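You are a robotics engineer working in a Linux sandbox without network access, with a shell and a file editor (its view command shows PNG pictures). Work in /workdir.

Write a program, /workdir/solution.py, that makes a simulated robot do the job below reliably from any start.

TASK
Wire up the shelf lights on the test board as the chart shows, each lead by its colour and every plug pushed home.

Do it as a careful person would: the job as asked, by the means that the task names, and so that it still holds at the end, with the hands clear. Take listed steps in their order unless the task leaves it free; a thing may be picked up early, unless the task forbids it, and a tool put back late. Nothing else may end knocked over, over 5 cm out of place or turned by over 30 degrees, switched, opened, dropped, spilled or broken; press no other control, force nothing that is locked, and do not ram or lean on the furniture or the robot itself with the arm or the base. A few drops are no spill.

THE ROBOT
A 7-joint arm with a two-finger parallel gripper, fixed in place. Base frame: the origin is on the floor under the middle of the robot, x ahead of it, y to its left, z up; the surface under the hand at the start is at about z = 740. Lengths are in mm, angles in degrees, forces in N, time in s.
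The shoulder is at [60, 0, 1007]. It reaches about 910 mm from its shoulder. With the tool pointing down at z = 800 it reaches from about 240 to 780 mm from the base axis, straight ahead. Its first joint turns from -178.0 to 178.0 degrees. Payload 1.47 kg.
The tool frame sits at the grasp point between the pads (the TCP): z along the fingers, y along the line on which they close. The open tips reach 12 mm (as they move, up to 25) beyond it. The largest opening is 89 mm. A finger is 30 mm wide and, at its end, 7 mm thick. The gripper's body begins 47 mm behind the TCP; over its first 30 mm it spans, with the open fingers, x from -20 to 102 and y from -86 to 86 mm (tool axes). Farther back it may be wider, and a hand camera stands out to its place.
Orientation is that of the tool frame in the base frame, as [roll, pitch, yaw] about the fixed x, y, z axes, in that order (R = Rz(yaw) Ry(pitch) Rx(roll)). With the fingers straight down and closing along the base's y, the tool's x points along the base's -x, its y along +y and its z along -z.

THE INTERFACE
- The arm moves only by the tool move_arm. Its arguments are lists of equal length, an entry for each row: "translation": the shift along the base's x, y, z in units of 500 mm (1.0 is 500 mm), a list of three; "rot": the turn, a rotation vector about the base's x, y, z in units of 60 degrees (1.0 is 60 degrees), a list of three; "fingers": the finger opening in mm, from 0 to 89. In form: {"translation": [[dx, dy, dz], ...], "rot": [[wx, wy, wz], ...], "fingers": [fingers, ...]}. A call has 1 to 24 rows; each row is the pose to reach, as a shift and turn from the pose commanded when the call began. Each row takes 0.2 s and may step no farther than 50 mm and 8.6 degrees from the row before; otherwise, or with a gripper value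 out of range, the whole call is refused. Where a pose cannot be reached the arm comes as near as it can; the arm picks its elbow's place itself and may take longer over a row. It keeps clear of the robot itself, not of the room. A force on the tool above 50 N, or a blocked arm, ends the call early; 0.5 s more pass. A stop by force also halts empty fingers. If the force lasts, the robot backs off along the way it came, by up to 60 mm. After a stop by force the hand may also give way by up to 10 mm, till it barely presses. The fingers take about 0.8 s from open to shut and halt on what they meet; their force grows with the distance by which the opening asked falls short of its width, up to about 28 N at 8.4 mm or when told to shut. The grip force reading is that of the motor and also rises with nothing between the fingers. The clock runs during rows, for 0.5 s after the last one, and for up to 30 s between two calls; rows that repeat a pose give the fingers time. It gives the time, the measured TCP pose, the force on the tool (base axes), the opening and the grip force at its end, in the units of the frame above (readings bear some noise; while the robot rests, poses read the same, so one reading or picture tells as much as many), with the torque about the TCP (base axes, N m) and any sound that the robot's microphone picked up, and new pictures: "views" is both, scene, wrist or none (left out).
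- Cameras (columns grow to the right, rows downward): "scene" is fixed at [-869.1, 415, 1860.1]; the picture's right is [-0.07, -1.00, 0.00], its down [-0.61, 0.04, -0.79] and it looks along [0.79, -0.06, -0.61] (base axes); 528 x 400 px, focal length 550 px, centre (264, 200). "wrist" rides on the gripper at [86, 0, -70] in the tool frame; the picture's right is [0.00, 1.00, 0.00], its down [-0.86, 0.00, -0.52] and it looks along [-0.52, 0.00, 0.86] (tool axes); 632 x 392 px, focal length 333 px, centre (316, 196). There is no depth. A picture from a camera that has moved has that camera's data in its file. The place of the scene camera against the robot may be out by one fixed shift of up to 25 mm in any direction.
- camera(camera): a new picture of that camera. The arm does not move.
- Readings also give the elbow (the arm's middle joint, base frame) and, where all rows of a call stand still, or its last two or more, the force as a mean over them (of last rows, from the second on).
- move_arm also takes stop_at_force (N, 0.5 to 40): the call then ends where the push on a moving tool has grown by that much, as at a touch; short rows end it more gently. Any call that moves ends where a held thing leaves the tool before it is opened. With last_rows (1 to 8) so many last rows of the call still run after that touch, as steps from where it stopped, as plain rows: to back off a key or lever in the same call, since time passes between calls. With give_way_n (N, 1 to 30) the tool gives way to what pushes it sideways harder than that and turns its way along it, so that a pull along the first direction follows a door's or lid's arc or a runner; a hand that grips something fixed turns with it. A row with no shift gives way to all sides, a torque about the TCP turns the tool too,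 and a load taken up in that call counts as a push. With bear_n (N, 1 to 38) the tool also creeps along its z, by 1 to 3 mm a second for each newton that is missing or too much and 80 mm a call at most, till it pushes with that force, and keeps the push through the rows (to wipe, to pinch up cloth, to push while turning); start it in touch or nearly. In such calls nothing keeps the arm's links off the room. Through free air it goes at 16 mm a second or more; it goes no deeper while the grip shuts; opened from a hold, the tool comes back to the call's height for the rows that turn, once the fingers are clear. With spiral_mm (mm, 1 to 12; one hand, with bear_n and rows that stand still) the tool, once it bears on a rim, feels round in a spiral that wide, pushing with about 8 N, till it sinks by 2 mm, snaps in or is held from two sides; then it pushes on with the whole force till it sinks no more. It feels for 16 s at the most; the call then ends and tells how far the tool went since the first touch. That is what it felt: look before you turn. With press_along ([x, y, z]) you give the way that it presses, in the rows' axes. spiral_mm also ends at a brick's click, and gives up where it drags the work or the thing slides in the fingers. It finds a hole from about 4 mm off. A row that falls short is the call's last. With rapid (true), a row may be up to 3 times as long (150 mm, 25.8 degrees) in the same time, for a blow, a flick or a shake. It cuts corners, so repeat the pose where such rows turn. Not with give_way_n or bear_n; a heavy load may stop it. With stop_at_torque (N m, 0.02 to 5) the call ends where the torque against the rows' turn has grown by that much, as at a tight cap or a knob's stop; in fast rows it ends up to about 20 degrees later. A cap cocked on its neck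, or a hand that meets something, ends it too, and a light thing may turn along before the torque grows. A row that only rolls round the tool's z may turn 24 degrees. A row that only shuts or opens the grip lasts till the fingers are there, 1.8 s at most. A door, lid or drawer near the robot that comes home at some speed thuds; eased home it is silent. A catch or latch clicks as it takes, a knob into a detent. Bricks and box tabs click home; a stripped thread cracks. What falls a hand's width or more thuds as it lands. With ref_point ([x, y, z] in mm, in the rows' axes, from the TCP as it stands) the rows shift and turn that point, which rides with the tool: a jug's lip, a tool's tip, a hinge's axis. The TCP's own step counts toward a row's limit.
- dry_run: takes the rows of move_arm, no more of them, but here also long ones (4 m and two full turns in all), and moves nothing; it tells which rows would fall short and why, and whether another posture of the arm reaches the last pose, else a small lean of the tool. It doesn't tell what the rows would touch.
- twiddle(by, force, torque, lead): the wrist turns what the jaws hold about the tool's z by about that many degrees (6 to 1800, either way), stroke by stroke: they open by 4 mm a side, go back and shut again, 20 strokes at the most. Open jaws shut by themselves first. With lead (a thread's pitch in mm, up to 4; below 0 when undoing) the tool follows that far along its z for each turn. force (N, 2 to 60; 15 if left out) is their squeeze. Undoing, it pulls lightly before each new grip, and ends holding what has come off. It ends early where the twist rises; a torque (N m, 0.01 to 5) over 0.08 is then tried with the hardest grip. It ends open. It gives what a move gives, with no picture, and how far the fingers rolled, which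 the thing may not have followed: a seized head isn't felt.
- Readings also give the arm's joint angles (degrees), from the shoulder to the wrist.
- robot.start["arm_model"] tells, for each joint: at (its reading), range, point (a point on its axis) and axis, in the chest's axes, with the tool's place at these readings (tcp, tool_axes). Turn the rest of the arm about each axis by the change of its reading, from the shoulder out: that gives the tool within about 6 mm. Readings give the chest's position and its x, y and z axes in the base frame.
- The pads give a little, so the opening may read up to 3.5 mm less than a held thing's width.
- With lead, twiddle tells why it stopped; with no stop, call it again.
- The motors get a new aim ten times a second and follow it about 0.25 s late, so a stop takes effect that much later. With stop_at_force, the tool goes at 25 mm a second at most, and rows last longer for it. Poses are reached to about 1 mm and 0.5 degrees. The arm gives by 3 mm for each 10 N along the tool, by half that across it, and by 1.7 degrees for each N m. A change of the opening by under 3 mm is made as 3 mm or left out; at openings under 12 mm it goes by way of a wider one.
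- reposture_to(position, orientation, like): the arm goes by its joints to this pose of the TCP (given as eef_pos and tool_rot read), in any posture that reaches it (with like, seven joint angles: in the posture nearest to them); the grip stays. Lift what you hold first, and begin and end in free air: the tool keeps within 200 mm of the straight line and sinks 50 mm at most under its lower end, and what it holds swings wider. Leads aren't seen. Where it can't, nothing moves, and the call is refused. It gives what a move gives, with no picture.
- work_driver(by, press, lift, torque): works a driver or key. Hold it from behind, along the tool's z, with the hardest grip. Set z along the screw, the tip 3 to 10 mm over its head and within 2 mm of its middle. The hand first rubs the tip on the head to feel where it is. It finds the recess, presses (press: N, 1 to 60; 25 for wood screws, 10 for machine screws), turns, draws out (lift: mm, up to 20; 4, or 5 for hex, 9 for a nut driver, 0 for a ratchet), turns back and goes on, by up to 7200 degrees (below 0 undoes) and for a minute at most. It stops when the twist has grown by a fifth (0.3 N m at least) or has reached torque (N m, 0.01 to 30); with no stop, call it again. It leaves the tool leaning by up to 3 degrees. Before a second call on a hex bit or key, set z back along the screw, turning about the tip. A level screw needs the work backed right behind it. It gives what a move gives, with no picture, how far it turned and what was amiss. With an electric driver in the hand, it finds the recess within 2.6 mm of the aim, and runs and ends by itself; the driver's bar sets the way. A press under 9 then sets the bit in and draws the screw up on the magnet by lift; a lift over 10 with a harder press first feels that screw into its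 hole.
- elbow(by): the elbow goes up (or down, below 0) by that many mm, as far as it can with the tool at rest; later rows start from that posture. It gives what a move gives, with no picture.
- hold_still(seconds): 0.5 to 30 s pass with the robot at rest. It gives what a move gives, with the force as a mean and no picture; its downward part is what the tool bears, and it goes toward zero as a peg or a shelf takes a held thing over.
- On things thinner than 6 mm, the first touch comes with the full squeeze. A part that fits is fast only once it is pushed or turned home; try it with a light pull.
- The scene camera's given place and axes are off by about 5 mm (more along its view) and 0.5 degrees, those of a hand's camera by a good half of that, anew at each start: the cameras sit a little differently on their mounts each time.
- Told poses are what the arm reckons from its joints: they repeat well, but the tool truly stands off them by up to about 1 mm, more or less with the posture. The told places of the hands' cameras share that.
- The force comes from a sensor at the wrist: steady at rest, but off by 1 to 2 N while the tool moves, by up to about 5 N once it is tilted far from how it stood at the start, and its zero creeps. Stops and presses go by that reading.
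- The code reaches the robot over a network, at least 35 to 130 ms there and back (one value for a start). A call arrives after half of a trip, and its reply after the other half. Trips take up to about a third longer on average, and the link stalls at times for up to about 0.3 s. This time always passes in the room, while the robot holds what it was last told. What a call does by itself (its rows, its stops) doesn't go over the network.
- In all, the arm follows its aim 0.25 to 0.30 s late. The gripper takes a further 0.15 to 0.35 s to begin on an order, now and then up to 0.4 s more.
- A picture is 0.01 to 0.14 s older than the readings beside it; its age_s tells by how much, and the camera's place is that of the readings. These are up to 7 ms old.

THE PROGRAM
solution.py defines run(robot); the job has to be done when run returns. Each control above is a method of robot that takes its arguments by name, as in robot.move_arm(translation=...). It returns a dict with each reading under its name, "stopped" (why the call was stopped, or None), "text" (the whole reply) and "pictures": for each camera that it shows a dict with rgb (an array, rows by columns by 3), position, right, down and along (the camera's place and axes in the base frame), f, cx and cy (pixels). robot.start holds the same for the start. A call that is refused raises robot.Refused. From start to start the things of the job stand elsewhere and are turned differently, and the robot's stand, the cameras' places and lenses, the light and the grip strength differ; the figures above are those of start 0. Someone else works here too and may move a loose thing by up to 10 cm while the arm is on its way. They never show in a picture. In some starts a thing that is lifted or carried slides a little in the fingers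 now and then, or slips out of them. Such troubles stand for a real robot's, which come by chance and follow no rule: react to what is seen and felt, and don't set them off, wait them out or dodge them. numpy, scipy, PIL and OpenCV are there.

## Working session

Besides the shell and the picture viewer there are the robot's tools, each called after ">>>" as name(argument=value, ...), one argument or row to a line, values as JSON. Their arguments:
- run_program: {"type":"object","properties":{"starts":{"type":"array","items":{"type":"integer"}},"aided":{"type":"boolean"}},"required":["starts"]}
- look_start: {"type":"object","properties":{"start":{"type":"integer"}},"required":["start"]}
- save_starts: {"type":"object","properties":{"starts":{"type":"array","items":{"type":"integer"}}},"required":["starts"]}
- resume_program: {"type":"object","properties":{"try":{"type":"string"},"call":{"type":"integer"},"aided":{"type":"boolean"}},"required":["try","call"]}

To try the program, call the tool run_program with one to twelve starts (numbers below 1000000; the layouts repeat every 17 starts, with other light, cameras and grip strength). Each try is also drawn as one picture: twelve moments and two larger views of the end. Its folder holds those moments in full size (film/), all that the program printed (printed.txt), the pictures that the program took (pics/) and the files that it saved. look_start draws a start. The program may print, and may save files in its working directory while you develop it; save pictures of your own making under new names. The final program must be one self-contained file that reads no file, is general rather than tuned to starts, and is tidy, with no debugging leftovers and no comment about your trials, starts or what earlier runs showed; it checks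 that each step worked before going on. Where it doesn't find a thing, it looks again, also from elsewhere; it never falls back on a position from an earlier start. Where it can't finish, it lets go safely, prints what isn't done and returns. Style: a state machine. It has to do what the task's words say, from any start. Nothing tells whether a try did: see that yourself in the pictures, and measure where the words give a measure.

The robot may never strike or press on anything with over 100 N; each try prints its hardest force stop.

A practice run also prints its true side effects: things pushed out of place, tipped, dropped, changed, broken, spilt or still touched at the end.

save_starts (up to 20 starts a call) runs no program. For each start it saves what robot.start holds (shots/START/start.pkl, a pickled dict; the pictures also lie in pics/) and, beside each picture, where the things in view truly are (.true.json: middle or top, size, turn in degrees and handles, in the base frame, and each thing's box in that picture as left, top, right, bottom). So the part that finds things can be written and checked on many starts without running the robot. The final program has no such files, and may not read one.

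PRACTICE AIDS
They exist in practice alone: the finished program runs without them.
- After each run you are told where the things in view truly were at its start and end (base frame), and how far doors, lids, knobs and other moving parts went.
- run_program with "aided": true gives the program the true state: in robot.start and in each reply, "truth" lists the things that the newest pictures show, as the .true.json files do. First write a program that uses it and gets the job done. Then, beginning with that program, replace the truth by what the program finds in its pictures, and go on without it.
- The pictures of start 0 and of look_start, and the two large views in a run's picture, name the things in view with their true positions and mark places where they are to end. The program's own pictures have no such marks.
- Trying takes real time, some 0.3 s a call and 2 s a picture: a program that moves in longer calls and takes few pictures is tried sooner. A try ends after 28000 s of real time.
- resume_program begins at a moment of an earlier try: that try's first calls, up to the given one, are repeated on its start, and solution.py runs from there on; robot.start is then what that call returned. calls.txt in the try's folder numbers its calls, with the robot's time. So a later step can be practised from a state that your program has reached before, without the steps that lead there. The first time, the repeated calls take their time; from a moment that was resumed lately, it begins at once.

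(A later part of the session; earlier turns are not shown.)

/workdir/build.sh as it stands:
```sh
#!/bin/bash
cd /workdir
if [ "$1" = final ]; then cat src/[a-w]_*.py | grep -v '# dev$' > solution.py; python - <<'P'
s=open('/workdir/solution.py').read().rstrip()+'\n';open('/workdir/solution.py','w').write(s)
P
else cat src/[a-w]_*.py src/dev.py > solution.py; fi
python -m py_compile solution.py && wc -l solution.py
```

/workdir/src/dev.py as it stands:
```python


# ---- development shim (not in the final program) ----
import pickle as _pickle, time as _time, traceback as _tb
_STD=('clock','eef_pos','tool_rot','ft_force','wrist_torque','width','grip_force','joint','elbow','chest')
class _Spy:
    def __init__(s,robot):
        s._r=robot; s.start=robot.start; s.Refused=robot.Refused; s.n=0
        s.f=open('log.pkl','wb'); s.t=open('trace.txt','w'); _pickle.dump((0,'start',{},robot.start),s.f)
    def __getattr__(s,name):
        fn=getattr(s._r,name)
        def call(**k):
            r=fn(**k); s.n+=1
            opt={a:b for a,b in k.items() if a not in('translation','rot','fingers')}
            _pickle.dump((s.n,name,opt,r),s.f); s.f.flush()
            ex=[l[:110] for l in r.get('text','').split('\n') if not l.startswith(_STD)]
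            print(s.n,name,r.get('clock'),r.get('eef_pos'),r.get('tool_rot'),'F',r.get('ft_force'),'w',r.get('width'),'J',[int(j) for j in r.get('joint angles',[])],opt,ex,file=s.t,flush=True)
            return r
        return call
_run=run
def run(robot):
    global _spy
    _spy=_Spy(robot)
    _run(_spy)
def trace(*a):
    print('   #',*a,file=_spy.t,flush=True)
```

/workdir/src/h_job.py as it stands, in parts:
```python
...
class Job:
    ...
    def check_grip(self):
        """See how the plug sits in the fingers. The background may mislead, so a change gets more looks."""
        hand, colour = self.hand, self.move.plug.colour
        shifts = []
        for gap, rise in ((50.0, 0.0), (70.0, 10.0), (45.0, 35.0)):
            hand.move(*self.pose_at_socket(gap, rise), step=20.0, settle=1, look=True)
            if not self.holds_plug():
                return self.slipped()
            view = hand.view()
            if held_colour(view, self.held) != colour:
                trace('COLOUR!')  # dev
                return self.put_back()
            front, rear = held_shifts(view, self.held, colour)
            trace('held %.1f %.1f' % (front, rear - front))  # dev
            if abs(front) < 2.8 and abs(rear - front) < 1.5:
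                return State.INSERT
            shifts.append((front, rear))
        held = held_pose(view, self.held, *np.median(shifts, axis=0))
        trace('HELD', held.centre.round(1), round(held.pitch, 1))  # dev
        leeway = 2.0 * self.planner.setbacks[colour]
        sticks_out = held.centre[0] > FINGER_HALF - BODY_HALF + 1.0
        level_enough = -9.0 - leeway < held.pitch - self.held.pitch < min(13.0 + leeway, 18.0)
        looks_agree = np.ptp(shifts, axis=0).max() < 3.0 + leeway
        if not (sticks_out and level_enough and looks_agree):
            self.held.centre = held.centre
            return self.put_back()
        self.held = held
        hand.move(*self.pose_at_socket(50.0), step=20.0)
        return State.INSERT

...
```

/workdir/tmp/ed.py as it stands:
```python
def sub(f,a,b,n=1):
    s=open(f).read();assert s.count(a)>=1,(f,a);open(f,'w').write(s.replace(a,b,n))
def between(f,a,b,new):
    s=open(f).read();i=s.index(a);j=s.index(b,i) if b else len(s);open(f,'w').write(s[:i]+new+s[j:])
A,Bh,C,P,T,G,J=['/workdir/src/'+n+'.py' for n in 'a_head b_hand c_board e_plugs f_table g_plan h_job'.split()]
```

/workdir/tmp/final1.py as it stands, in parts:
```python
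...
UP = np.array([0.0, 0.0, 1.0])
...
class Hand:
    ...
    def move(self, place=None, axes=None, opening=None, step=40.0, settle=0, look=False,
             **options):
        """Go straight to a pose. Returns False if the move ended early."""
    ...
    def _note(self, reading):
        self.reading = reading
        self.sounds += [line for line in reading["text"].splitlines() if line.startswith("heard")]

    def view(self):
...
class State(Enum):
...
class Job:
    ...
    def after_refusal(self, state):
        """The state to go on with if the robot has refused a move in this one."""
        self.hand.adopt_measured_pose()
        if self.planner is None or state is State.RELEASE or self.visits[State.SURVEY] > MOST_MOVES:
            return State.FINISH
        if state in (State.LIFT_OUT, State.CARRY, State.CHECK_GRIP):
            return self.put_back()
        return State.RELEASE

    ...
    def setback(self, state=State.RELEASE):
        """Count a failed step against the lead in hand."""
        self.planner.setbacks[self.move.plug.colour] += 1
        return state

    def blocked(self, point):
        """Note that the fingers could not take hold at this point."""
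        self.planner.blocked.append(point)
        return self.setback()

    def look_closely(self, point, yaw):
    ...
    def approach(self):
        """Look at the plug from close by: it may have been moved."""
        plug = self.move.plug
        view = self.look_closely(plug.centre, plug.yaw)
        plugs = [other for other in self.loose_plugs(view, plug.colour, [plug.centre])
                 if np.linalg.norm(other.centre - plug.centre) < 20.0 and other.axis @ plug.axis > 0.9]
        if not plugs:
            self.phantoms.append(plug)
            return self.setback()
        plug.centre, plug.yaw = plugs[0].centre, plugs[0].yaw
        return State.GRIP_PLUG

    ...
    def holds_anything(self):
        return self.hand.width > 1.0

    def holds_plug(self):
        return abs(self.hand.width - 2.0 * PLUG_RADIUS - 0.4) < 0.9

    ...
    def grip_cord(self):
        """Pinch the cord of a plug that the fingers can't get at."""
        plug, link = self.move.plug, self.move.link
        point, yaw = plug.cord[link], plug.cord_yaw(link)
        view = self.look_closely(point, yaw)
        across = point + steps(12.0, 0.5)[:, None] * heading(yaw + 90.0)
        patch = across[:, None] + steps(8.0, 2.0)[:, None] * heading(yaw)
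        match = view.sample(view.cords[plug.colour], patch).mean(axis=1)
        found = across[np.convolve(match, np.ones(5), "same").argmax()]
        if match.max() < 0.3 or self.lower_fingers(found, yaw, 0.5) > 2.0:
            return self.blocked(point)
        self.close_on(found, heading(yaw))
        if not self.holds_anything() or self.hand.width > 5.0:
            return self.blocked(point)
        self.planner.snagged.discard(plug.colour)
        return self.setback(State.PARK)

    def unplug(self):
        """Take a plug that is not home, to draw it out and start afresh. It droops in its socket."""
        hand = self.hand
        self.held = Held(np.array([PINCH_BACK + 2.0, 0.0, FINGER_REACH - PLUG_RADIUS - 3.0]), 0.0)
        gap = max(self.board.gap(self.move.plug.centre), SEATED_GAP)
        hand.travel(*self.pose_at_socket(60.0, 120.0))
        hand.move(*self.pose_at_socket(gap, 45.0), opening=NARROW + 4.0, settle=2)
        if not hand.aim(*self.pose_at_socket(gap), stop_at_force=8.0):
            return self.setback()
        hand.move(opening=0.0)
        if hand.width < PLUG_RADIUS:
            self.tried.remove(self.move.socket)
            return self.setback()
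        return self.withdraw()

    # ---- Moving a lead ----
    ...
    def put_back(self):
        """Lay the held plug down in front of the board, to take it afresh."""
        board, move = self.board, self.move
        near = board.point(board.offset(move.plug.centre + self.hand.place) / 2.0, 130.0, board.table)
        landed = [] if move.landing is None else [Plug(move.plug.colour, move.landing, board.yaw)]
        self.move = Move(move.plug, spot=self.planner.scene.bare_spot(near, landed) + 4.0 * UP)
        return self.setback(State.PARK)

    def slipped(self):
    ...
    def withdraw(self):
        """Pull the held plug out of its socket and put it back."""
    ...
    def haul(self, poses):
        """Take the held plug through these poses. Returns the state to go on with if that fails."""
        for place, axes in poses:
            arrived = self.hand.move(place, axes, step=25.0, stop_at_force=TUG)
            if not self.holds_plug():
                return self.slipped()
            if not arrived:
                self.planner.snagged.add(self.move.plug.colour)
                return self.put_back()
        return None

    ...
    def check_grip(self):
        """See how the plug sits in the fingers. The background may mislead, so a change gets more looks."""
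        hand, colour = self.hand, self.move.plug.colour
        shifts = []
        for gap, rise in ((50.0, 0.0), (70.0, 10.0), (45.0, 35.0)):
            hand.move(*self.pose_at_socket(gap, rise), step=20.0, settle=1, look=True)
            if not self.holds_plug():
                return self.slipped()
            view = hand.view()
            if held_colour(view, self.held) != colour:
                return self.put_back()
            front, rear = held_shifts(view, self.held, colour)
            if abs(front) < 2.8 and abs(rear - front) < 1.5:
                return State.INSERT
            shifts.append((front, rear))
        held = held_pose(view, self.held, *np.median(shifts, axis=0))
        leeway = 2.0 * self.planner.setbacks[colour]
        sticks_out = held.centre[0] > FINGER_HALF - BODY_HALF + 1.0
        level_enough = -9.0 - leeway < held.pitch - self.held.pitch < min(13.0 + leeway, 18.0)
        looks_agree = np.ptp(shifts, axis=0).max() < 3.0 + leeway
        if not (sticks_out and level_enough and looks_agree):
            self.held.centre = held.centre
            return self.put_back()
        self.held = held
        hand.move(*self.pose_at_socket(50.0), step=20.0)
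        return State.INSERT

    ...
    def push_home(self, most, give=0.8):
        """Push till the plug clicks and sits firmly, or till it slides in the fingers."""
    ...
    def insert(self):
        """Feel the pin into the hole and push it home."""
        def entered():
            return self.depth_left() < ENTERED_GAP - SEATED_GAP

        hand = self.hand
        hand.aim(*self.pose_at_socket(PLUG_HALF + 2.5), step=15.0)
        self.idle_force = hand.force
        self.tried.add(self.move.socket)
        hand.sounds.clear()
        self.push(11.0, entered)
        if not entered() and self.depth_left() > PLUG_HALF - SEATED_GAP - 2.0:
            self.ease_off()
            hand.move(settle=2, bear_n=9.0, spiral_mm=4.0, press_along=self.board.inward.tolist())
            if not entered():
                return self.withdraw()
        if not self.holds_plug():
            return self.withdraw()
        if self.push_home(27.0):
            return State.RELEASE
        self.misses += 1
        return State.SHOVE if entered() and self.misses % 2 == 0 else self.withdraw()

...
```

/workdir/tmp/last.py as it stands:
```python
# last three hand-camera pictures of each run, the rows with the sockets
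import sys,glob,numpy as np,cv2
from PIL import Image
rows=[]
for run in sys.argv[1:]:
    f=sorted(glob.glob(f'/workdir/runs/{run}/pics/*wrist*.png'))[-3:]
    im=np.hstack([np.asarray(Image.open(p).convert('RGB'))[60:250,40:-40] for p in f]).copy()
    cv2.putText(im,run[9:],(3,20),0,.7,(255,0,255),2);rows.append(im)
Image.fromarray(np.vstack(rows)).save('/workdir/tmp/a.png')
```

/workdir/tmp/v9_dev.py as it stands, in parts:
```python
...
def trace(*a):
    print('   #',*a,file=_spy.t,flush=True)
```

View /workdir/tmp/a.png

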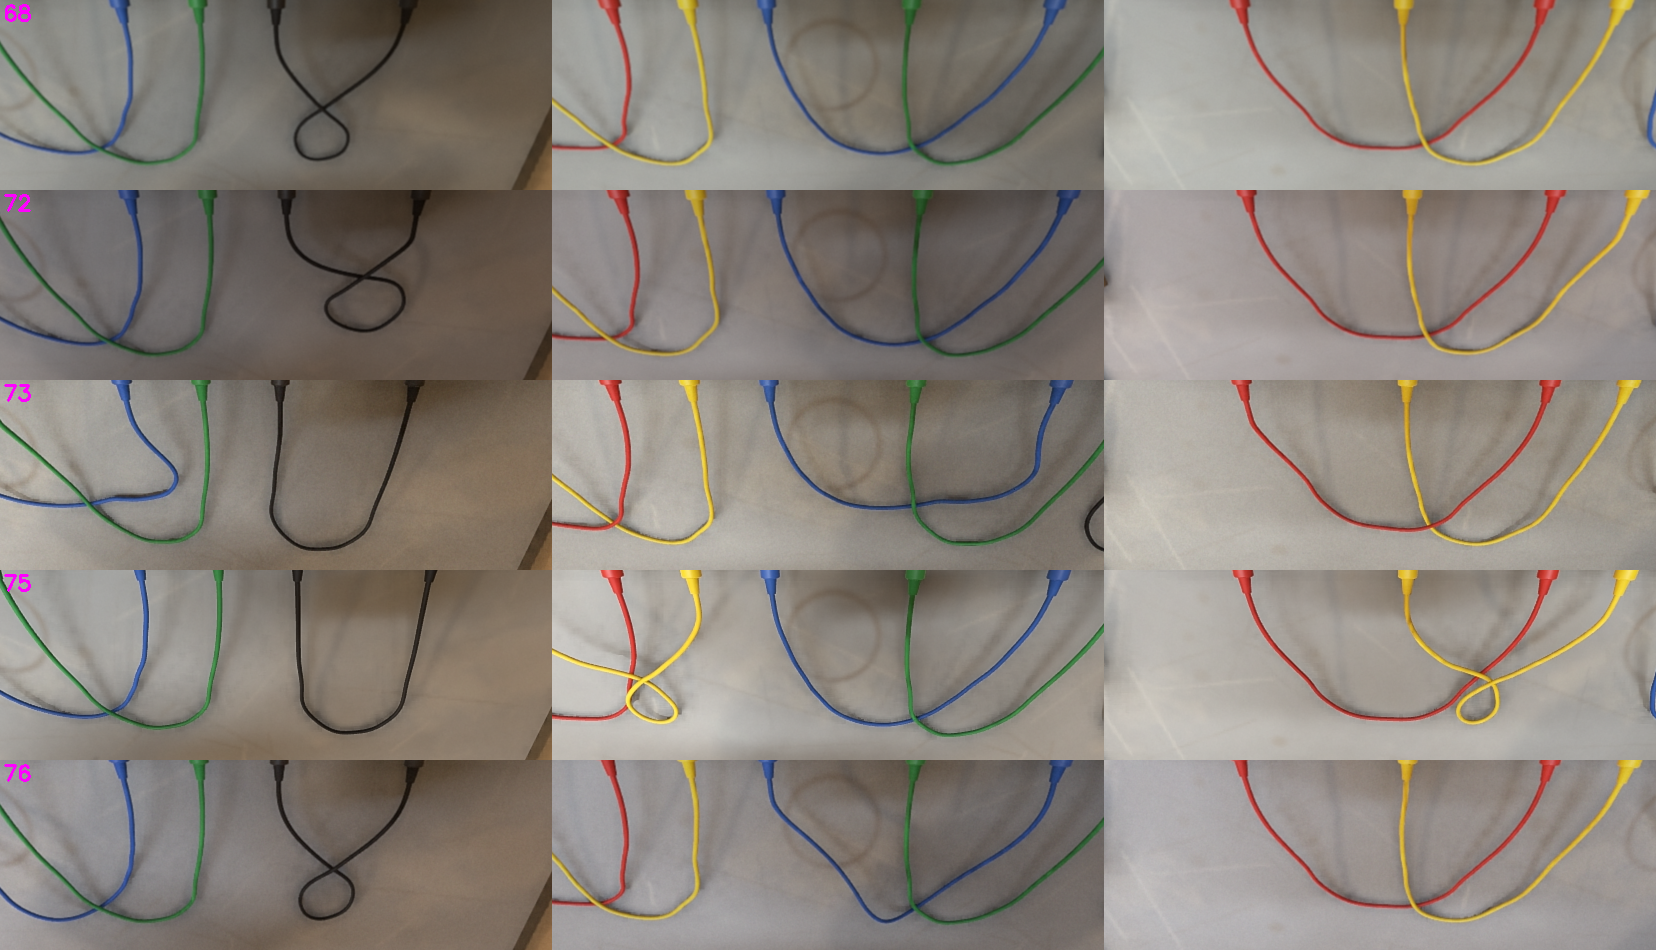

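```bash
cd /workdir && sed -i 's/\[60:250,40:-40\]/[0:100,40:-40]/' tmp/last.py && python tmp/last.py 018_start68 018_start72 018_start73 018_start75 018_start76 && grep -n 'setback(\|put_back(\|withdraw(\|slipped(\|self.blocked(\|HOOK\|setbacks\[' src/h_job.py
```

```text
60:            return self.put_back()
261:    def setback(self, state=State.RELEASE):
263:        self.planner.setbacks[self.move.plug.colour] += 1
270:        return self.setback()
290:            return self.setback()
332:            return self.blocked(plug.pinch)
337:            return self.blocked(plug.pinch)
353:            return self.blocked(point)
356:            return self.blocked(point)
358:        return self.setback(State.PARK)
368:            return self.setback()
373:            return self.setback()
374:        return self.withdraw()
388:            self.planner.setbacks[move.plug.colour] += 1
409:    def put_back(self):
415:        return self.setback(State.PARK)
417:    def slipped(self):
419:        return self.put_back() if self.holds_anything() else self.setback()
421:    def withdraw(self):
426:            return self.setback()
428:        return self.put_back()
447:                return self.slipped()
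451:                return self.put_back()
490:                return self.slipped()
494:                return self.put_back()
502:        leeway = 2.0 * self.planner.setbacks[colour]
508:            return self.put_back()
578:                return self.withdraw()
580:            return self.withdraw()
584:        return State.SHOVE if entered() and self.misses % 2 == 0 else self.withdraw()
596:        return State.RELEASE if holds_relief and self.push_home(38.0, 0.3) else self.setback()
608:            trace('HOOK!')  # dev
```

View /workdir/tmp/a.png

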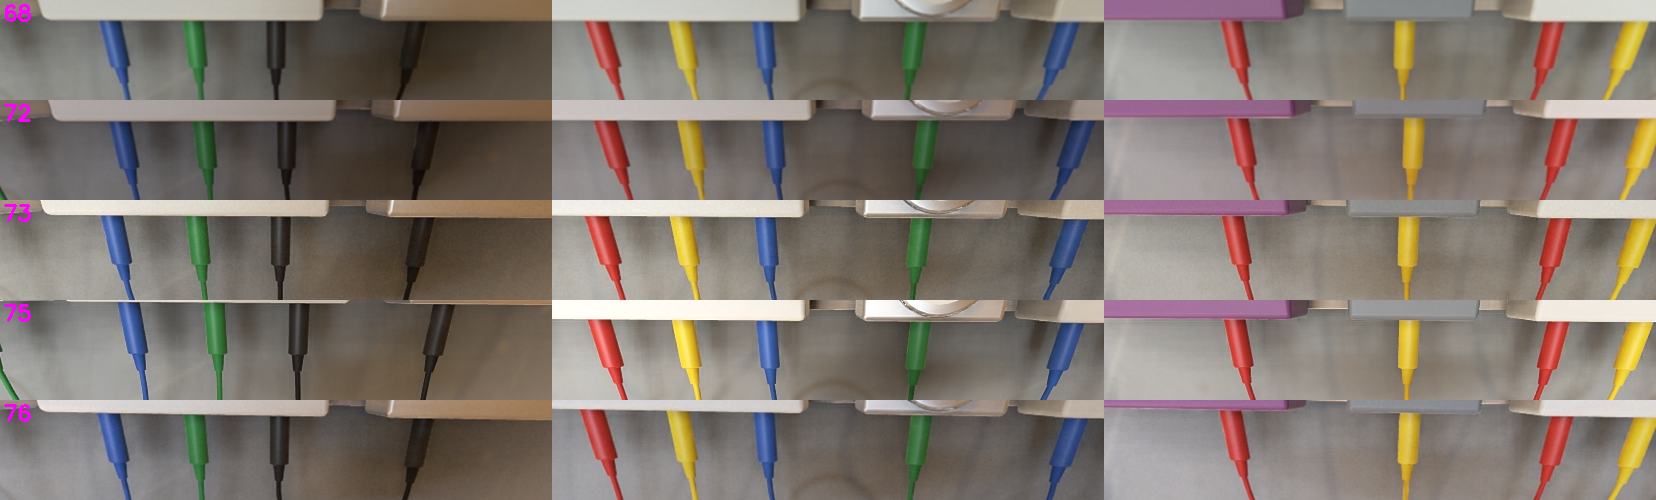

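```bash
cd /workdir && cat > tmp/e1.py <<'E'
import sys;sys.path.insert(0,'/workdir/tmp')
from ed import *
sub(J,'''        if state in (State.LIFT_OUT, State.CARRY, State.CHECK_GRIP):
            return self.put_back()
''','''        if state in (State.LIFT_OUT, State.CARRY, State.CHECK_GRIP):
            return self.put_back("the arm could not carry it on")
''')
sub(J,'''    def setback(self, state=State.RELEASE):
        """Count a failed step against the lead in hand."""
        self.planner.setbacks[self.move.plug.colour] += 1
''','''    def setback(self, reason, state=State.RELEASE):
        """Report a failed step and count it against the lead in hand."""
        print(f"Setback with the {self.move.plug.colour} lead: {reason}.")
        self.planner.setbacks[self.move.plug.colour] += 1
''')
sub(J,'''        self.planner.blocked.append(point)
        return self.setback()
''','''        self.planner.blocked.append(point)
        return self.setback("the fingers could not take hold")
''')
sub(J,'''            self.phantoms.append(plug)
            return self.setback()
''','''            self.phantoms.append(plug)
            return self.setback("a closer look did not show the plug as expected")
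''')
sub(J,'''        self.planner.snagged.discard(plug.colour)
        return self.setback(State.PARK)
''','''        self.planner.snagged.discard(plug.colour)
        return self.setback("the plug has to be drawn clear by its cord", State.PARK)
''')
sub(J,'''stop_at_force=8.0):
            return self.setback()
''','''stop_at_force=8.0):
            return self.setback("the fingers could not get round the plug in the socket")
''')
sub(J,'''            self.tried.remove(self.move.socket)
            return self.setback()
        return self.withdraw()
''','''            self.tried.remove(self.move.socket)
            return self.setback("the fingers found no plug in the socket")
        return self.withdraw("the plug was not home")
''')
sub(J,'''            self.planner.setbacks[move.plug.colour] += 1
        hand.move(np.r_[hand.place[:2], place[2] + 0.5]''','''            self.setback("the cord got tight")
        hand.move(np.r_[hand.place[:2], place[2] + 0.5]''')
sub(J,'    def put_back(self):\n','    def put_back(self, reason):\n')
sub(J,'''+ 4.0 * UP)
        return self.setback(State.PARK)
''','''+ 4.0 * UP)
        return self.setback(reason, State.PARK)
''')
sub(J,'''        return self.put_back() if self.holds_anything() else self.setback()
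''','''        if self.holds_anything():
            return self.put_back("the plug slid in the fingers")
        return self.setback("the plug slipped out of the fingers")
''')
sub(J,'    def withdraw(self):\n','    def withdraw(self, reason):\n')
sub(J,'''            return self.setback()
        self.tried.discard(self.move.socket)
        return self.put_back()
''','''            return self.setback(f"{reason}, and it did not come away with the fingers")
        self.tried.discard(self.move.socket)
        return self.put_back(reason)
''')
sub(J,'''                self.planner.snagged.add(self.move.plug.colour)
                return self.put_back()
''','''                self.planner.snagged.add(self.move.plug.colour)
                return self.put_back("the cord got tight")
''')
sub(J,'''                trace('COLOUR!')  # dev
                return self.put_back()
''','''                trace('COLOUR!')  # dev
                return self.put_back("the held plug shows another colour")
''')
sub(J,'''            self.held.centre = held.centre
            return self.put_back()
''','''            self.held.centre = held.centre
            return self.put_back("the plug sits badly in the fingers")
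''')
sub(J,'''            if not entered():
                return self.withdraw()
        if not self.holds_plug():
            return self.withdraw()
''','''            if not entered():
                return self.withdraw("the pin did not find the hole")
        if not self.holds_plug():
            return self.withdraw("the plug slid in the fingers")
''')
sub(J,'''        return State.SHOVE if entered() and self.misses % 2 == 0 else self.withdraw()
''','''        if entered() and self.misses % 2 == 0:
            return State.SHOVE
        return self.withdraw("the plug did not click")
''')
sub(J,'''        return State.RELEASE if holds_relief and self.push_home(38.0, 0.3) else self.setback()
''','''        if holds_relief and self.push_home(38.0, 0.3):
            return State.RELEASE
        return self.setback("the plug did not click under a harder push")
''')
sub(J,'''            trace('HOOK!')  # dev
''','''            trace('HOOK!')  # dev
            print("Something has caught on the hand.")
''')
sub(Bh,'''        self.sounds += [line for line in reading["text"].splitlines() if line.startswith("heard")]
''','''        sounds = [line for line in reading["text"].splitlines() if line.startswith("heard")]
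        if any("thud" in sound for sound in sounds):
            print("Heard something fall.")
        self.sounds += sounds
''')
E
python tmp/e1.py && ./build.sh final && cp solution.py tmp/final2.py && grep -c 'trace\|_pickle\|# dev\|open(\|_fake\|truth' solution.py; awk 'length>110' solution.py | wc -l; python - <<'E'
import ast
t=ast.parse(open('/workdir/solution.py').read())
for n in ast.walk(t):
    if isinstance(n,ast.Call) and isinstance(n.func,ast.Attribute) and n.func.attr in('setback','put_back','withdraw'):
        a=ast.unparse(n.args[0]) if n.args else None
        if a is None or a.startswith('State'): print('BAD',n.lineno)
print('calls checked')
E
diff <(cat tmp/final1.py) solution.py | grep -c '^[<>]'
```

```text
1835 solution.py
0
0
calls checked
59
```

>>> run_program(
  starts=[80,81,82,83,84,85,86,87,88,89,90,91],
)

```text
start 80: the program ran to its end; ended at 956 s after 524 calls; force stops 0; side effects: none; picture: runs/019_start80/film.png
truly, at the start (base frame, mm): red lead middle [347.0, 298.0, 745.0]; red plug middle [425.0, 383.0, 746.0], turned -59.0 degrees; red plug middle [457.0, 326.0, 746.0], turned -60.0 degrees; yellow lead middle [247.0, 329.0, 743.0]; yellow plug middle [246.0, 444.0, 746.0], turned -16.0 degrees; yellow plug middle [305.0, 424.0, 746.0], turned -15.0 degrees; blue lead middle [587.0, 115.0, 742.0]; blue plug middle [680.0, 181.0, 746.0], turned -71.0 degrees; blue plug middle [701.0, 120.0, 746.0], turned -71.0 degrees; green lead middle [580.0, -23.0, 742.0]; green plug middle [656.0, 61.0, 746.0], turned -58.0 degrees; green plug middle [689.0, 8.0, 746.0], turned -58.0 degrees; black lead middle [495.0, 182.0, 742.0]; black plug middle [519.0, 294.0, 746.0], turned -28.0 degrees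; black plug middle [575.0, 264.0, 746.0], turned -28.0 degrees
truly, at the end (base frame, mm): red lead middle [360.0, 421.0, 761.0]; red plug middle [362.0, 559.0, 784.0], turned -45.0 degrees; red plug middle [499.0, 422.0, 784.0], turned -45.0 degrees; yellow lead middle [420.0, 357.0, 770.0]; yellow plug middle [534.0, 386.0, 785.0], turned 134.0 degrees; yellow plug middle [436.0, 485.0, 784.0], turned -45.0 degrees; blue lead middle [565.0, 216.0, 759.0]; blue plug middle [570.0, 351.0, 783.0], turned -45.0 degrees; blue plug middle [701.0, 220.0, 784.0], turned -45.0 degrees; green lead middle [611.0, 162.0, 762.0]; green plug middle [636.0, 285.0, 784.0], turned -45.0 degrees; green plug middle [736.0, 185.0, 784.0], turned -45.0 degrees; black lead middle [738.0, 48.0, 761.0]; black plug middle [832.0, 89.0, 784.0], turned -46.0 degrees; black plug middle [772.0, 149.0, 784.0], turned -45.0 degrees
Setback with the black lead: a closer look did not show the plug as expected.
Setback with the yellow lead: the plug slipped out of the fingers.
10 of 10 plugs are home.

start 81: the program ran to its end; ended at 991 s after 527 calls; force stops 0; side effects: none; picture: runs/019_start81/film.png
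truly, at the start (base frame, mm): red lead middle [293.0, 287.0, 742.0]; red plug middle [390.0, 346.0, 746.0], turned -75.0 degrees; red plug middle [407.0, 284.0, 746.0], turned -75.0 degrees; yellow lead middle [185.0, 391.0, 742.0]; yellow plug middle [277.0, 459.0, 746.0], turned -70.0 degrees; yellow plug middle [299.0, 399.0, 746.0], turned -70.0 degrees; blue lead middle [536.0, 44.0, 742.0]; blue plug middle [582.0, 148.0, 746.0], turned -40.0 degrees; blue plug middle [631.0, 107.0, 746.0], turned -40.0 degrees; green lead middle [657.0, -25.0, 742.0]; green plug middle [682.0, 87.0, 746.0], turned -29.0 degrees; green plug middle [738.0, 56.0, 746.0], turned -29.0 degrees; black lead middle [487.0, 130.0, 742.0]; black plug middle [514.0, 241.0, 746.0], turned -30.0 degrees; black plug middle [569.0, 209.0, 746.0], turned -30.0 degrees; short divider middle [178.0, 621.0, 767.0], turned 45.0 degrees
truly, at the end (base frame, mm): red lead middle [325.0, 386.0, 761.0]; red plug middle [326.0, 524.0, 784.0], turned -45.0 degrees; red plug middle [464.0, 386.0, 784.0], turned -45.0 degrees; yellow lead middle [384.0, 322.0, 769.0]; yellow plug middle [499.0, 351.0, 784.0], turned 135.0 degrees; yellow plug middle [400.0, 450.0, 784.0], turned -45.0 degrees; blue lead middle [530.0, 178.0, 761.0]; blue plug middle [534.0, 314.0, 784.0], turned -45.0 degrees; blue plug middle [665.0, 185.0, 784.0], turned -45.0 degrees; green lead middle [574.0, 130.0, 761.0]; green plug middle [600.0, 250.0, 784.0], turned -45.0 degrees; green plug middle [701.0, 149.0, 784.0], turned -45.0 degrees; black lead middle [696.0, 5.0, 760.0]; black plug middle [736.0, 114.0, 784.0], turned -45.0 degrees; black plug middle [796.0, 54.0, 784.0], turned -45.0 degrees; short divider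 middle [178.0, 621.0, 767.0], turned 45.0 degrees
10 of 10 plugs are home.

start 82: the program ran to its end; ended at 1142 s after 595 calls; force stops 0; side effects: none; picture: runs/019_start82/film.png
truly, at the start (base frame, mm): red lead middle [352.0, 48.0, 743.0]; red plug middle [458.0, 49.0, 746.0], turned -110.0 degrees; red plug middle [455.0, -17.0, 746.0], turned -106.0 degrees; yellow lead middle [327.0, 138.0, 744.0]; yellow plug middle [446.0, 150.0, 746.0], turned -96.0 degrees; yellow plug middle [423.0, 90.0, 746.0], turned -97.0 degrees; blue lead middle [386.0, -221.0, 743.0]; blue plug middle [485.0, -267.0, 747.0], turned -129.0 degrees; blue plug middle [451.0, -320.0, 746.0], turned -128.0 degrees; green lead middle [395.0, -408.0, 742.0]; green plug middle [506.0, -434.0, 746.0], turned -120.0 degrees; green plug middle [474.0, -490.0, 746.0], turned -120.0 degrees; black lead middle [409.0, -202.0, 744.0]; black plug middle [508.0, -146.0, 746.0], turned -81.0 degrees; black plug middle [523.0, -210.0, 746.0], turned -76.0 degrees
truly, at the end (base frame, mm): red lead middle [454.0, 40.0, 761.0]; red plug middle [551.0, 140.0, 784.0], turned -91.0 degrees; red plug middle [551.0, -55.0, 784.0], turned -91.0 degrees; yellow lead middle [447.0, -37.0, 762.0]; yellow plug middle [551.0, 35.0, 784.0], turned -90.0 degrees; yellow plug middle [551.0, -105.0, 784.0], turned -90.0 degrees; blue lead middle [477.0, -268.0, 770.0]; blue plug middle [550.0, -340.0, 784.0], turned -90.0 degrees; blue plug middle [551.0, -155.0, 784.0], turned -90.0 degrees; green lead middle [446.0, -317.0, 762.0]; green plug middle [551.0, -248.0, 784.0], turned -90.0 degrees; black lead middle [446.0, -488.0, 759.0]; short divider middle [515.0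, 313.0, 767.0], turned 0.0 degrees; short divider middle [515.0, 355.0, 767.0], turned 0.0 degrees; slotted block middle [515.0, 355.0, 749.0], turned -90.0 degrees; short divider middle [515.0, 397.0, 767.0], turned 0.0 degrees
10 of 10 plugs are home.

start 83: the program ran to its end; ended at 920 s after 506 calls; force stops 0; side effects: none; picture: runs/019_start83/film.png
truly, at the start (base frame, mm): red lead middle [330.0, -1.0, 742.0]; red plug middle [444.0, -3.0, 746.0], turned -107.0 degrees; red plug middle [425.0, -64.0, 746.0], turned -107.0 degrees; yellow lead middle [406.0, 298.0, 742.0]; yellow plug middle [512.0, 256.0, 746.0], turned -128.0 degrees; yellow plug middle [473.0, 206.0, 746.0], turned -128.0 degrees; blue lead middle [330.0, -307.0, 744.0]; blue plug middle [408.0, -223.0, 746.0], turned -56.0 degrees; blue plug middle [440.0, -276.0, 746.0], turned -61.0 degrees; green lead middle [353.0, -333.0, 742.0]; green plug middle [465.0, -354.0, 746.0], turned -117.0 degrees; green plug middle [437.0, -411.0, 746.0], turned -114.0 degrees; black lead middle [397.0, -220.0, 742.0]; black plug middle [492.0, -158.0, 746.0], turned -73.0 degrees; black plug middle [511.0, -219.0, 746.0], turned -73.0 degrees; short divider middle [515.0, 363.0, 767.0], turned 0.0 degrees
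truly, at the end (base frame, mm): red lead middle [453.0, 93.0, 760.0]; red plug middle [551.0, 190.0, 784.0], turned -90.0 degrees; red plug middle [551.0, -5.0, 784.0], turned -90.0 degrees; yellow lead middle [462.0, 16.0, 766.0]; yellow plug middle [551.0, -55.0, 784.0], turned -90.0 degrees; yellow plug middle [551.0, 85.0, 784.0], turned -89.0 degrees; blue lead middle [453.0, -196.0, 759.0]; blue plug middle [551.0, -105.0, 784.0], turned -90.0 degrees; blue plug middle [551.0, -290.0, 784.0], turned -90.0 degrees; green lead middle [447.0, -268.0, 762.0]; green plug middle [551.0, -198.0, 784.0], turned -90.0 degrees; green plug middle [551.0, -340.0, 784.0], turned -90.0 degrees; black lead middle [457.0, -423.0, 760.0]; black plug middle [551.0, -475.0, 784.0], turned -90.0 degrees; black plug middle [551.0, -390.0, 784.0], turned -90.0 degrees; short divider middle [515.0, 363.0, 767.0], turned 0.0 degrees
10 of 10 plugs are home.

start 84: the program ran to its end; ended at 1067 s after 579 calls; force stops 0; side effects: none; picture: runs/019_start84/film.png
truly, at the start (base frame, mm): red lead middle [364.0, -182.0, 745.0]; red plug middle [442.0, -105.0, 746.0], turned -59.0 degrees; red plug middle [479.0, -156.0, 746.0], turned -69.0 degrees; yellow lead middle [407.0, 38.0, 742.0]; yellow plug middle [513.0, 79.0, 746.0], turned -85.0 degrees; yellow plug middle [519.0, 15.0, 746.0], turned -85.0 degrees; blue lead middle [355.0, -388.0, 742.0]; blue plug middle [468.0, -396.0, 746.0], turned -110.0 degrees; blue plug middle [447.0, -456.0, 746.0], turned -110.0 degrees; green lead middle [275.0, -406.0, 741.0]; green plug middle [389.0, -401.0, 746.0], turned -104.0 degrees; green plug middle [374.0, -463.0, 746.0], turned -104.0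 degrees; black lead middle [363.0, -201.0, 742.0]; black plug middle [484.0, -226.0, 746.0], turned -113.0 degrees; black plug middle [437.0, -275.0, 746.0], turned -113.0 degrees
truly, at the end (base frame, mm): red lead middle [456.0, -14.0, 766.0]; red plug middle [550.0, -105.0, 783.0], turned 94.0 degrees; red plug middle [551.0, 90.0, 784.0], turned -90.0 degrees; yellow lead middle [447.0, -85.0, 762.0]; yellow plug middle [551.0, -15.0, 784.0], turned -90.0 degrees; yellow plug middle [551.0, -155.0, 784.0], turned -90.0 degrees; blue lead middle [451.0, -297.0, 762.0]; blue plug middle [551.0, -205.0, 784.0], turned -90.0 degrees; green lead middle [448.0, -366.0, 760.0]; green plug middle [551.0, -298.0, 784.0], turned -90.0 degrees; black plug middle [551.0, -575.0, 784.0], turned -90.0 degrees; short divider middle [515.0, 263.0, 767.0], turned 0.0 degrees; slotted block middle [515.0, 305.0, 749.0], turned -90.0 degrees; compartment lid middle [350.0, 320.0, 752.0], turned -84.0 degrees; wiring chart middle [817.0, -268.0, 873.0], turned -87.0 degrees
10 of 10 plugs are home.

start 85: the program ran to its end; ended at 883 s after 497 calls; force stops 0; side effects: none; picture: runs/019_start85/film.png
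truly, at the start (base frame, mm): red lead middle [304.0, 298.0, 742.0]; red plug middle [374.0, 388.0, 746.0], turned -54.0 degrees; red plug middle [412.0, 336.0, 746.0], turned -54.0 degrees; yellow lead middle [163.0, 288.0, 739.0]; yellow plug middle [171.0, 402.0, 746.0], turned -21.0 degrees; yellow plug middle [231.0, 379.0, 746.0], turned -21.0 degrees; blue lead middle [471.0, 164.0, 742.0]; blue plug middle [548.0, 248.0, 746.0], turned -59.0 degrees; blue plug middle [581.0, 193.0, 746.0], turned -59.0 degrees; green lead middle [651.0, -1.0, 742.0]; green plug middle [703.0, 100.0, 746.0], turned -44.0 degrees; green plug middle [749.0, 56.0, 746.0], turned -44.0 degrees; black lead middle [357.0, 200.0, 742.0]; black plug middle [425.0, 292.0, 746.0], turned -53.0 degrees; black plug middle [464.0, 241.0, 746.0], turned -53.0 degrees; short divider middle [143.0, 656.0, 767.0], turned 45.0 degrees
truly, at the end (base frame, mm): red lead middle [289.0, 421.0, 761.0]; red plug middle [291.0, 559.0, 784.0], turned -45.0 degrees; red plug middle [428.0, 421.0, 784.0], turned -45.0 degrees; yellow lead middle [342.0, 360.0, 762.0]; yellow plug middle [365.0, 485.0, 784.0], turned -45.0 degrees; yellow plug middle [464.0, 386.0, 784.0], turned -45.0 degrees; blue lead middle [494.0, 215.0, 761.0]; blue plug middle [499.0, 351.0, 784.0], turned -45.0 degrees; blue plug middle [630.0, 220.0, 784.0], turned -45.0 degrees; green lead middle [541.0, 162.0, 762.0]; green plug middle [565.0, 285.0, 784.0], turned -45.0 degrees; green plug middle [665.0, 185.0, 784.0], turned -45.0 degrees; black lead middle [663.0, 51.0, 763.0]; black plug middle [761.0, 89.0, 784.0], turned -45.0 degrees; black plug middle [701.0, 149.0, 784.0], turned -45.0 degrees; short divider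 middle [143.0, 656.0, 767.0], turned 45.0 degrees
10 of 10 plugs are home.

start 86: the program ran to its end; ended at 1134 s after 591 calls; force stops 0; side effects: none; picture: runs/019_start86/film.png
truly, at the start (base frame, mm): red lead middle [368.0, 277.0, 744.0]; red plug middle [374.0, 391.0, 746.0], turned -23.0 degrees; red plug middle [433.0, 369.0, 746.0], turned -20.0 degrees; yellow lead middle [299.0, 420.0, 742.0]; yellow plug middle [363.0, 514.0, 746.0], turned -51.0 degrees; yellow plug middle [404.0, 465.0, 746.0], turned -51.0 degrees; blue lead middle [520.0, 66.0, 743.0]; blue plug middle [581.0, 162.0, 746.0], turned -49.0 degrees; blue plug middle [623.0, 114.0, 746.0], turned -48.0 degrees; green lead middle [624.0, 98.0, 742.0]; green plug middle [715.0, 167.0, 746.0], turned -69.0 degrees; green plug middle [738.0, 107.0, 746.0], turned -69.0 degrees; black lead middle [415.0, 265.0, 742.0]; black plug middle [492.0, 349.0, 746.0], turned -59.0 degrees; black plug middle [525.0, 295.0, 746.0], turned -59.0 degrees
truly, at the end (base frame, mm): red lead middle [368.0, 419.0, 767.0]; red plug middle [499.0, 422.0, 784.0], turned 136.0 degrees; red plug middle [361.0, 559.0, 784.0], turned -45.0 degrees; yellow lead middle [424.0, 374.0, 766.0]; yellow plug middle [534.0, 386.0, 784.0], turned -46.0 degrees; yellow plug middle [436.0, 485.0, 785.0], turned -44.0 degrees; blue lead middle [569.0, 232.0, 770.0]; blue plug middle [701.0, 220.0, 784.0], turned -46.0 degrees; blue plug middle [570.0, 350.0, 783.0], turned -44.0 degrees; green lead middle [612.0, 163.0, 759.0]; green plug middle [636.0, 285.0, 784.0], turned -45.0 degrees; green plug middle [735.0, 184.0, 783.0], turned -45.0 degrees; black lead middle [755.0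, 36.0, 770.0]; black plug middle [772.0, 149.0, 784.0], turned -45.0 degrees; black plug middle [831.0, 89.0, 784.0], turned 134.0 degrees; wiring chart middle [818.0, 474.0, 873.0], turned -47.0 degrees
Setback with the blue lead: the fingers could not take hold.
Setback with the blue lead: the fingers could not take hold.
Setback with the blue lead: the plug has to be drawn clear by its cord.
10 of 10 plugs are home.

start 87: the program ran to its end; ended at 1057 s after 538 calls; force stops 0; side effects: none; picture: runs/019_start87/film.png
truly, at the start (base frame, mm): red lead middle [355.0, 267.0, 743.0]; red plug middle [378.0, 383.0, 746.0], turned -26.0 degrees; red plug middle [431.0, 347.0, 746.0], turned -24.0 degrees; yellow lead middle [275.0, 439.0, 742.0]; yellow plug middle [341.0, 533.0, 746.0], turned -51.0 degrees; yellow plug middle [381.0, 483.0, 746.0], turned -51.0 degrees; blue lead middle [560.0, 79.0, 744.0]; blue plug middle [582.0, 190.0, 746.0], turned -26.0 degrees; blue plug middle [638.0, 163.0, 746.0], turned -32.0 degrees; green lead middle [622.0, 71.0, 742.0]; green plug middle [699.0, 156.0, 746.0], turned -58.0 degrees; green plug middle [732.0, 101.0, 746.0], turned -58.0 degrees; black lead middle [451.0, 255.0, 744.0]; black plug middle [535.0, 333.0, 746.0], turned -63.0 degrees; black plug middle [564.0, 276.0, 746.0], turned -64.0 degrees
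truly, at the end (base frame, mm): red lead middle [335.0, 454.0, 766.0]; red plug middle [464.0, 457.0, 784.0], turned 136.0 degrees; red plug middle [326.0, 595.0, 784.0], turned -45.0 degrees; yellow lead middle [378.0, 395.0, 762.0]; yellow plug middle [400.0, 520.0, 784.0], turned -45.0 degrees; yellow plug middle [499.0, 422.0, 784.0], turned -45.0 degrees; blue lead middle [537.0, 247.0, 765.0]; blue plug middle [665.0, 255.0, 784.0], turned 136.0 degrees; blue plug middle [535.0, 386.0, 784.0], turned -45.0 degrees; green lead middle [576.0, 197.0, 762.0]; green plug middle [600.0, 320.0, 784.0], turned -45.0 degrees; green plug middle [701.0, 220.0, 784.0], turned -45.0 degrees; black lead middle [697.0, 79.0, 773.0]; short divider middle [178.0, 692.0, 767.0], turned 45.0 degrees; short divider middle [148.0, 721.0, 767.0], turned 45.0 degrees; slotted block middle [148.0, 721.0, 749.0], turned -45.0 degrees
Setback with the black lead: the fingers could not take hold.
10 of 10 plugs are home.

start 88: the program ran to its end; ended at 973 s after 554 calls; force stops 0; side effects: none; picture: runs/019_start88/film.png
truly, at the start (base frame, mm): red lead middle [330.0, 253.0, 744.0]; red plug middle [329.0, 367.0, 746.0], turned -15.0 degrees; red plug middle [391.0, 350.0, 747.0], turned -15.0 degrees; yellow lead middle [185.0, 441.0, 742.0]; yellow plug middle [285.0, 496.0, 746.0], turned -78.0 degrees; yellow plug middle [299.0, 433.0, 746.0], turned -78.0 degrees; blue lead middle [495.0, 21.0, 742.0]; blue plug middle [519.0, 132.0, 746.0], turned -28.0 degrees; blue plug middle [575.0, 102.0, 746.0], turned -28.0 degrees; green lead middle [602.0, -70.0, 742.0]; green plug middle [621.0, 42.0, 746.0], turned -26.0 degrees; green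 plug middle [679.0, 14.0, 746.0], turned -26.0 degrees; black lead middle [337.0, 252.0, 744.0]; black plug middle [434.0, 312.0, 746.0], turned -76.0 degrees; black plug middle [451.0, 252.0, 746.0], turned -75.0 degrees
truly, at the end (base frame, mm): red lead middle [332.0, 395.0, 777.0]; red plug middle [326.0, 524.0, 784.0], turned 135.0 degrees; red plug middle [464.0, 386.0, 784.0], turned 134.0 degrees; yellow lead middle [377.0, 325.0, 762.0]; yellow plug middle [400.0, 450.0, 784.0], turned -45.0 degrees; yellow plug middle [499.0, 351.0, 784.0], turned -45.0 degrees; blue lead middle [529.0, 179.0, 763.0]; blue plug middle [666.0, 185.0, 784.0], turned -45.0 degrees; green lead middle [576.0, 127.0, 761.0]; green plug middle [600.0, 250.0, 784.0], turned -45.0 degrees; green plug middle [701.0, 149.0, 784.0], turned -45.0 degrees; black lead middle [698.0, 18.0, 762.0]; black plug middle [796.0, 54.0, 784.0], turned -45.0 degrees; black plug middle [736.0, 114.0, 784.0], turned -45.0 degrees; short divider middle [178.0, 621.0, 767.0], turned 45.0 degrees; slotted block middle [148.0, 651.0, 749.0], turned -45.0 degrees
10 of 10 plugs are home.

start 89: the program ran to its end; ended at 914 s after 532 calls; force stops 0; side effects: none; picture: runs/019_start89/film.png
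truly, at the start (base frame, mm): red lead middle [349.0, -51.0, 742.0]; red plug middle [462.0, -35.0, 746.0], turned -98.0 degrees; red plug middle [453.0, -98.0, 746.0], turned -98.0 degrees; yellow lead middle [265.0, 31.0, 739.0]; yellow plug middle [369.0, 79.0, 746.0], turned -82.0 degrees; yellow plug middle [378.0, 17.0, 746.0], turned -82.0 degrees; blue lead middle [334.0, -391.0, 742.0]; blue plug middle [447.0, -373.0, 746.0], turned -97.0 degrees; blue plug middle [439.0, -436.0, 746.0], turned -97.0 degrees; green lead middle [393.0, -574.0, 742.0]; green plug middle [481.0, -502.0, 746.0], turned -67.0 degrees; green plug middle [506.0, -560.0, 746.0], turned -67.0 degrees; black lead middle [365.0, -255.0, 742.0]; black plug middle [465.0, -201.0, 746.0], turned -78.0 degrees; black plug middle [478.0, -263.0, 746.0], turned -78.0 degrees
truly, at the end (base frame, mm): red lead middle [453.0, -6.0, 761.0]; red plug middle [551.0, 90.0, 784.0], turned -90.0 degrees; red plug middle [551.0, -105.0, 784.0], turned -90.0 degrees; yellow lead middle [448.0, -84.0, 760.0]; yellow plug middle [551.0, -15.0, 784.0], turned -89.0 degrees; yellow plug middle [551.0, -155.0, 784.0], turned -90.0 degrees; blue lead middle [451.0, -297.0, 762.0]; short divider middle [515.0, 263.0, 767.0], turned 0.0 degrees; short divider middle [515.0, 305.0, 767.0], turned 0.0 degrees; slotted block middle [515.0, 305.0, 749.0], turned -90.0 degrees; wiring chart middle [803.0, -149.0, 873.0], turned -86.0 degrees; short divider middle [515.0, 347.0, 767.0], turned 0.0 degrees; compartment lid middle [350.0, 320.0, 752.0], turned -84.0 degrees
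10 of 10 plugs are home.

start 90: the program ran to its end; ended at 1137 s after 614 calls; force stops 0; side effects: none; picture: runs/019_start90/film.png
truly, at the start (base frame, mm): red lead middle [408.0, 31.0, 744.0]; red plug middle [523.0, 35.0, 746.0], turned -102.0 degrees; red plug middle [505.0, -26.0, 746.0], turned -105.0 degrees; yellow lead middle [393.0, 92.0, 742.0]; yellow plug middle [479.0, 168.0, 746.0], turned -65.0 degrees; yellow plug middle [506.0, 110.0, 746.0], turned -67.0 degrees; blue lead middle [365.0, -339.0, 742.0]; green lead middle [260.0, -404.0, 738.0]; black lead middle [379.0, -217.0, 742.0]; black plug middle [476.0, -156.0, 746.0], turned -74.0 degrees; black plug middle [494.0, -218.0, 746.0], turned -74.0 degrees; short divider middle [515.0, 313.0, 767.0], turned 0.0 degrees; short divider middle [515.0, 355.0, 767.0], turned 0.0 degrees; compartment lid middle [350.0, 370.0, 752.0], turned -84.0 degrees; slotted block middle [515.0, 355.0, 749.0], turned -90.0 degrees; short divider middle [515.0, 397.0, 767.0], turned 0.0 degrees
truly, at the end (base frame, mm): red lead middle [453.0, 44.0, 760.0]; red plug middle [550.0, 140.0, 784.0], turned -90.0 degrees; red plug middle [551.0, -55.0, 784.0], turned -90.0 degrees; yellow lead middle [446.0, -36.0, 761.0]; yellow plug middle [551.0, 35.0, 784.0], turned -90.0 degrees; yellow plug middle [550.0, -105.0, 784.0], turned -90.0 degrees; blue lead middle [460.0, -260.0, 759.0]; green lead middle [467.0, -322.0, 769.0]; black lead middle [446.0, -479.0, 760.0]; short divider middle [515.0, 313.0, 767.0], turned 0.0 degrees; short divider middle [515.0, 355.0, 767.0], turned 0.0 degrees; slotted block middle [515.0, 355.0, 749.0], turned -90.0 degrees; wiring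 chart middle [809.0, -102.0, 873.0], turned -86.0 degrees; short divider middle [515.0, 397.0, 767.0], turned 0.0 degrees; compartment lid middle [350.0, 370.0, 752.0], turned -84.0 degrees; drawer side middle [485.0, 461.0, 770.0], turned 0.0 degrees
Setback with the green lead: the plug sits badly in the fingers.
10 of 10 plugs are home.

start 91: the program ran to its end; ended at 766 s after 453 calls; force stops 0; side effects: none; picture: runs/019_start91/film.png
truly, at the start (base frame, mm): red lead middle [342.0, 341.0, 742.0]; red plug middle [354.0, 454.0, 746.0], turned -24.0 degrees; red plug middle [414.0, 430.0, 746.0], turned -22.0 degrees; yellow lead middle [171.0, 449.0, 742.0]; yellow plug middle [227.0, 548.0, 746.0], turned -46.0 degrees; yellow plug middle [272.0, 502.0, 746.0], turned -46.0 degrees; blue lead middle [516.0, 118.0, 742.0]; blue plug middle [598.0, 198.0, 746.0], turned -62.0 degrees; blue plug middle [628.0, 142.0, 746.0], turned -62.0 degrees; green lead middle [516.0, -11.0, 737.0]; green plug middle [594.0, 72.0, 746.0], turned -59.0 degrees; green plug middle [626.0, 17.0, 746.0], turned -59.0 degrees; black lead middle [338.0, 284.0, 743.0]; black plug middle [414.0, 369.0, 746.0], turned -57.0 degrees; black plug middle [448.0, 315.0, 746.0], turned -59.0 degrees
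truly, at the end (base frame, mm): red lead middle [326.0, 455.0, 761.0]; red plug middle [326.0, 595.0, 784.0], turned -45.0 degrees; red plug middle [464.0, 457.0, 784.0], turned -45.0 degrees; yellow lead middle [377.0, 396.0, 762.0]; yellow plug middle [400.0, 521.0, 784.0], turned -45.0 degrees; yellow plug middle [499.0, 422.0, 784.0], turned -45.0 degrees; blue lead middle [529.0, 251.0, 761.0]; blue plug middle [535.0, 386.0, 784.0], turned -45.0 degrees; blue plug middle [665.0, 255.0, 784.0], turned -45.0 degrees; green lead middle [575.0, 199.0, 760.0]; green plug middle [600.0, 320.0, 784.0], turned -45.0 degrees; green plug middle [701.0, 220.0, 784.0], turned -45.0 degrees; black lead middle [695.0, 78.0, 771.0]; black plug middle [796.0, 125.0, 784.0], turned 135.0 degrees; black plug middle [736.0, 185.0, 784.0], turned -45.0 degrees
10 of 10 plugs are home.
```

```bash
cd /workdir && cmp solution.py tmp/final2.py && echo same && ls && cat tmp/last.py && python tmp/last.py 019_start82 019_start84 019_start87 019_start88 019_start89 019_start90
```

```text
same
__pycache__
build.sh
pics
runs
shots
solution.py
src
start0
tmp
# last three hand-camera pictures of each run, the rows with the sockets
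import sys,glob,numpy as np,cv2
from PIL import Image
rows=[]
for run in sys.argv[1:]:
    f=sorted(glob.glob(f'/workdir/runs/{run}/pics/*wrist*.png'))[-3:]
    im=np.hstack([np.asarray(Image.open(p).convert('RGB'))[0:100,40:-40] for p in f]).copy()
    cv2.putText(im,run[9:],(3,20),0,.7,(255,0,255),2);rows.append(im)
Image.fromarray(np.vstack(rows)).save('/workdir/tmp/a.png')
```

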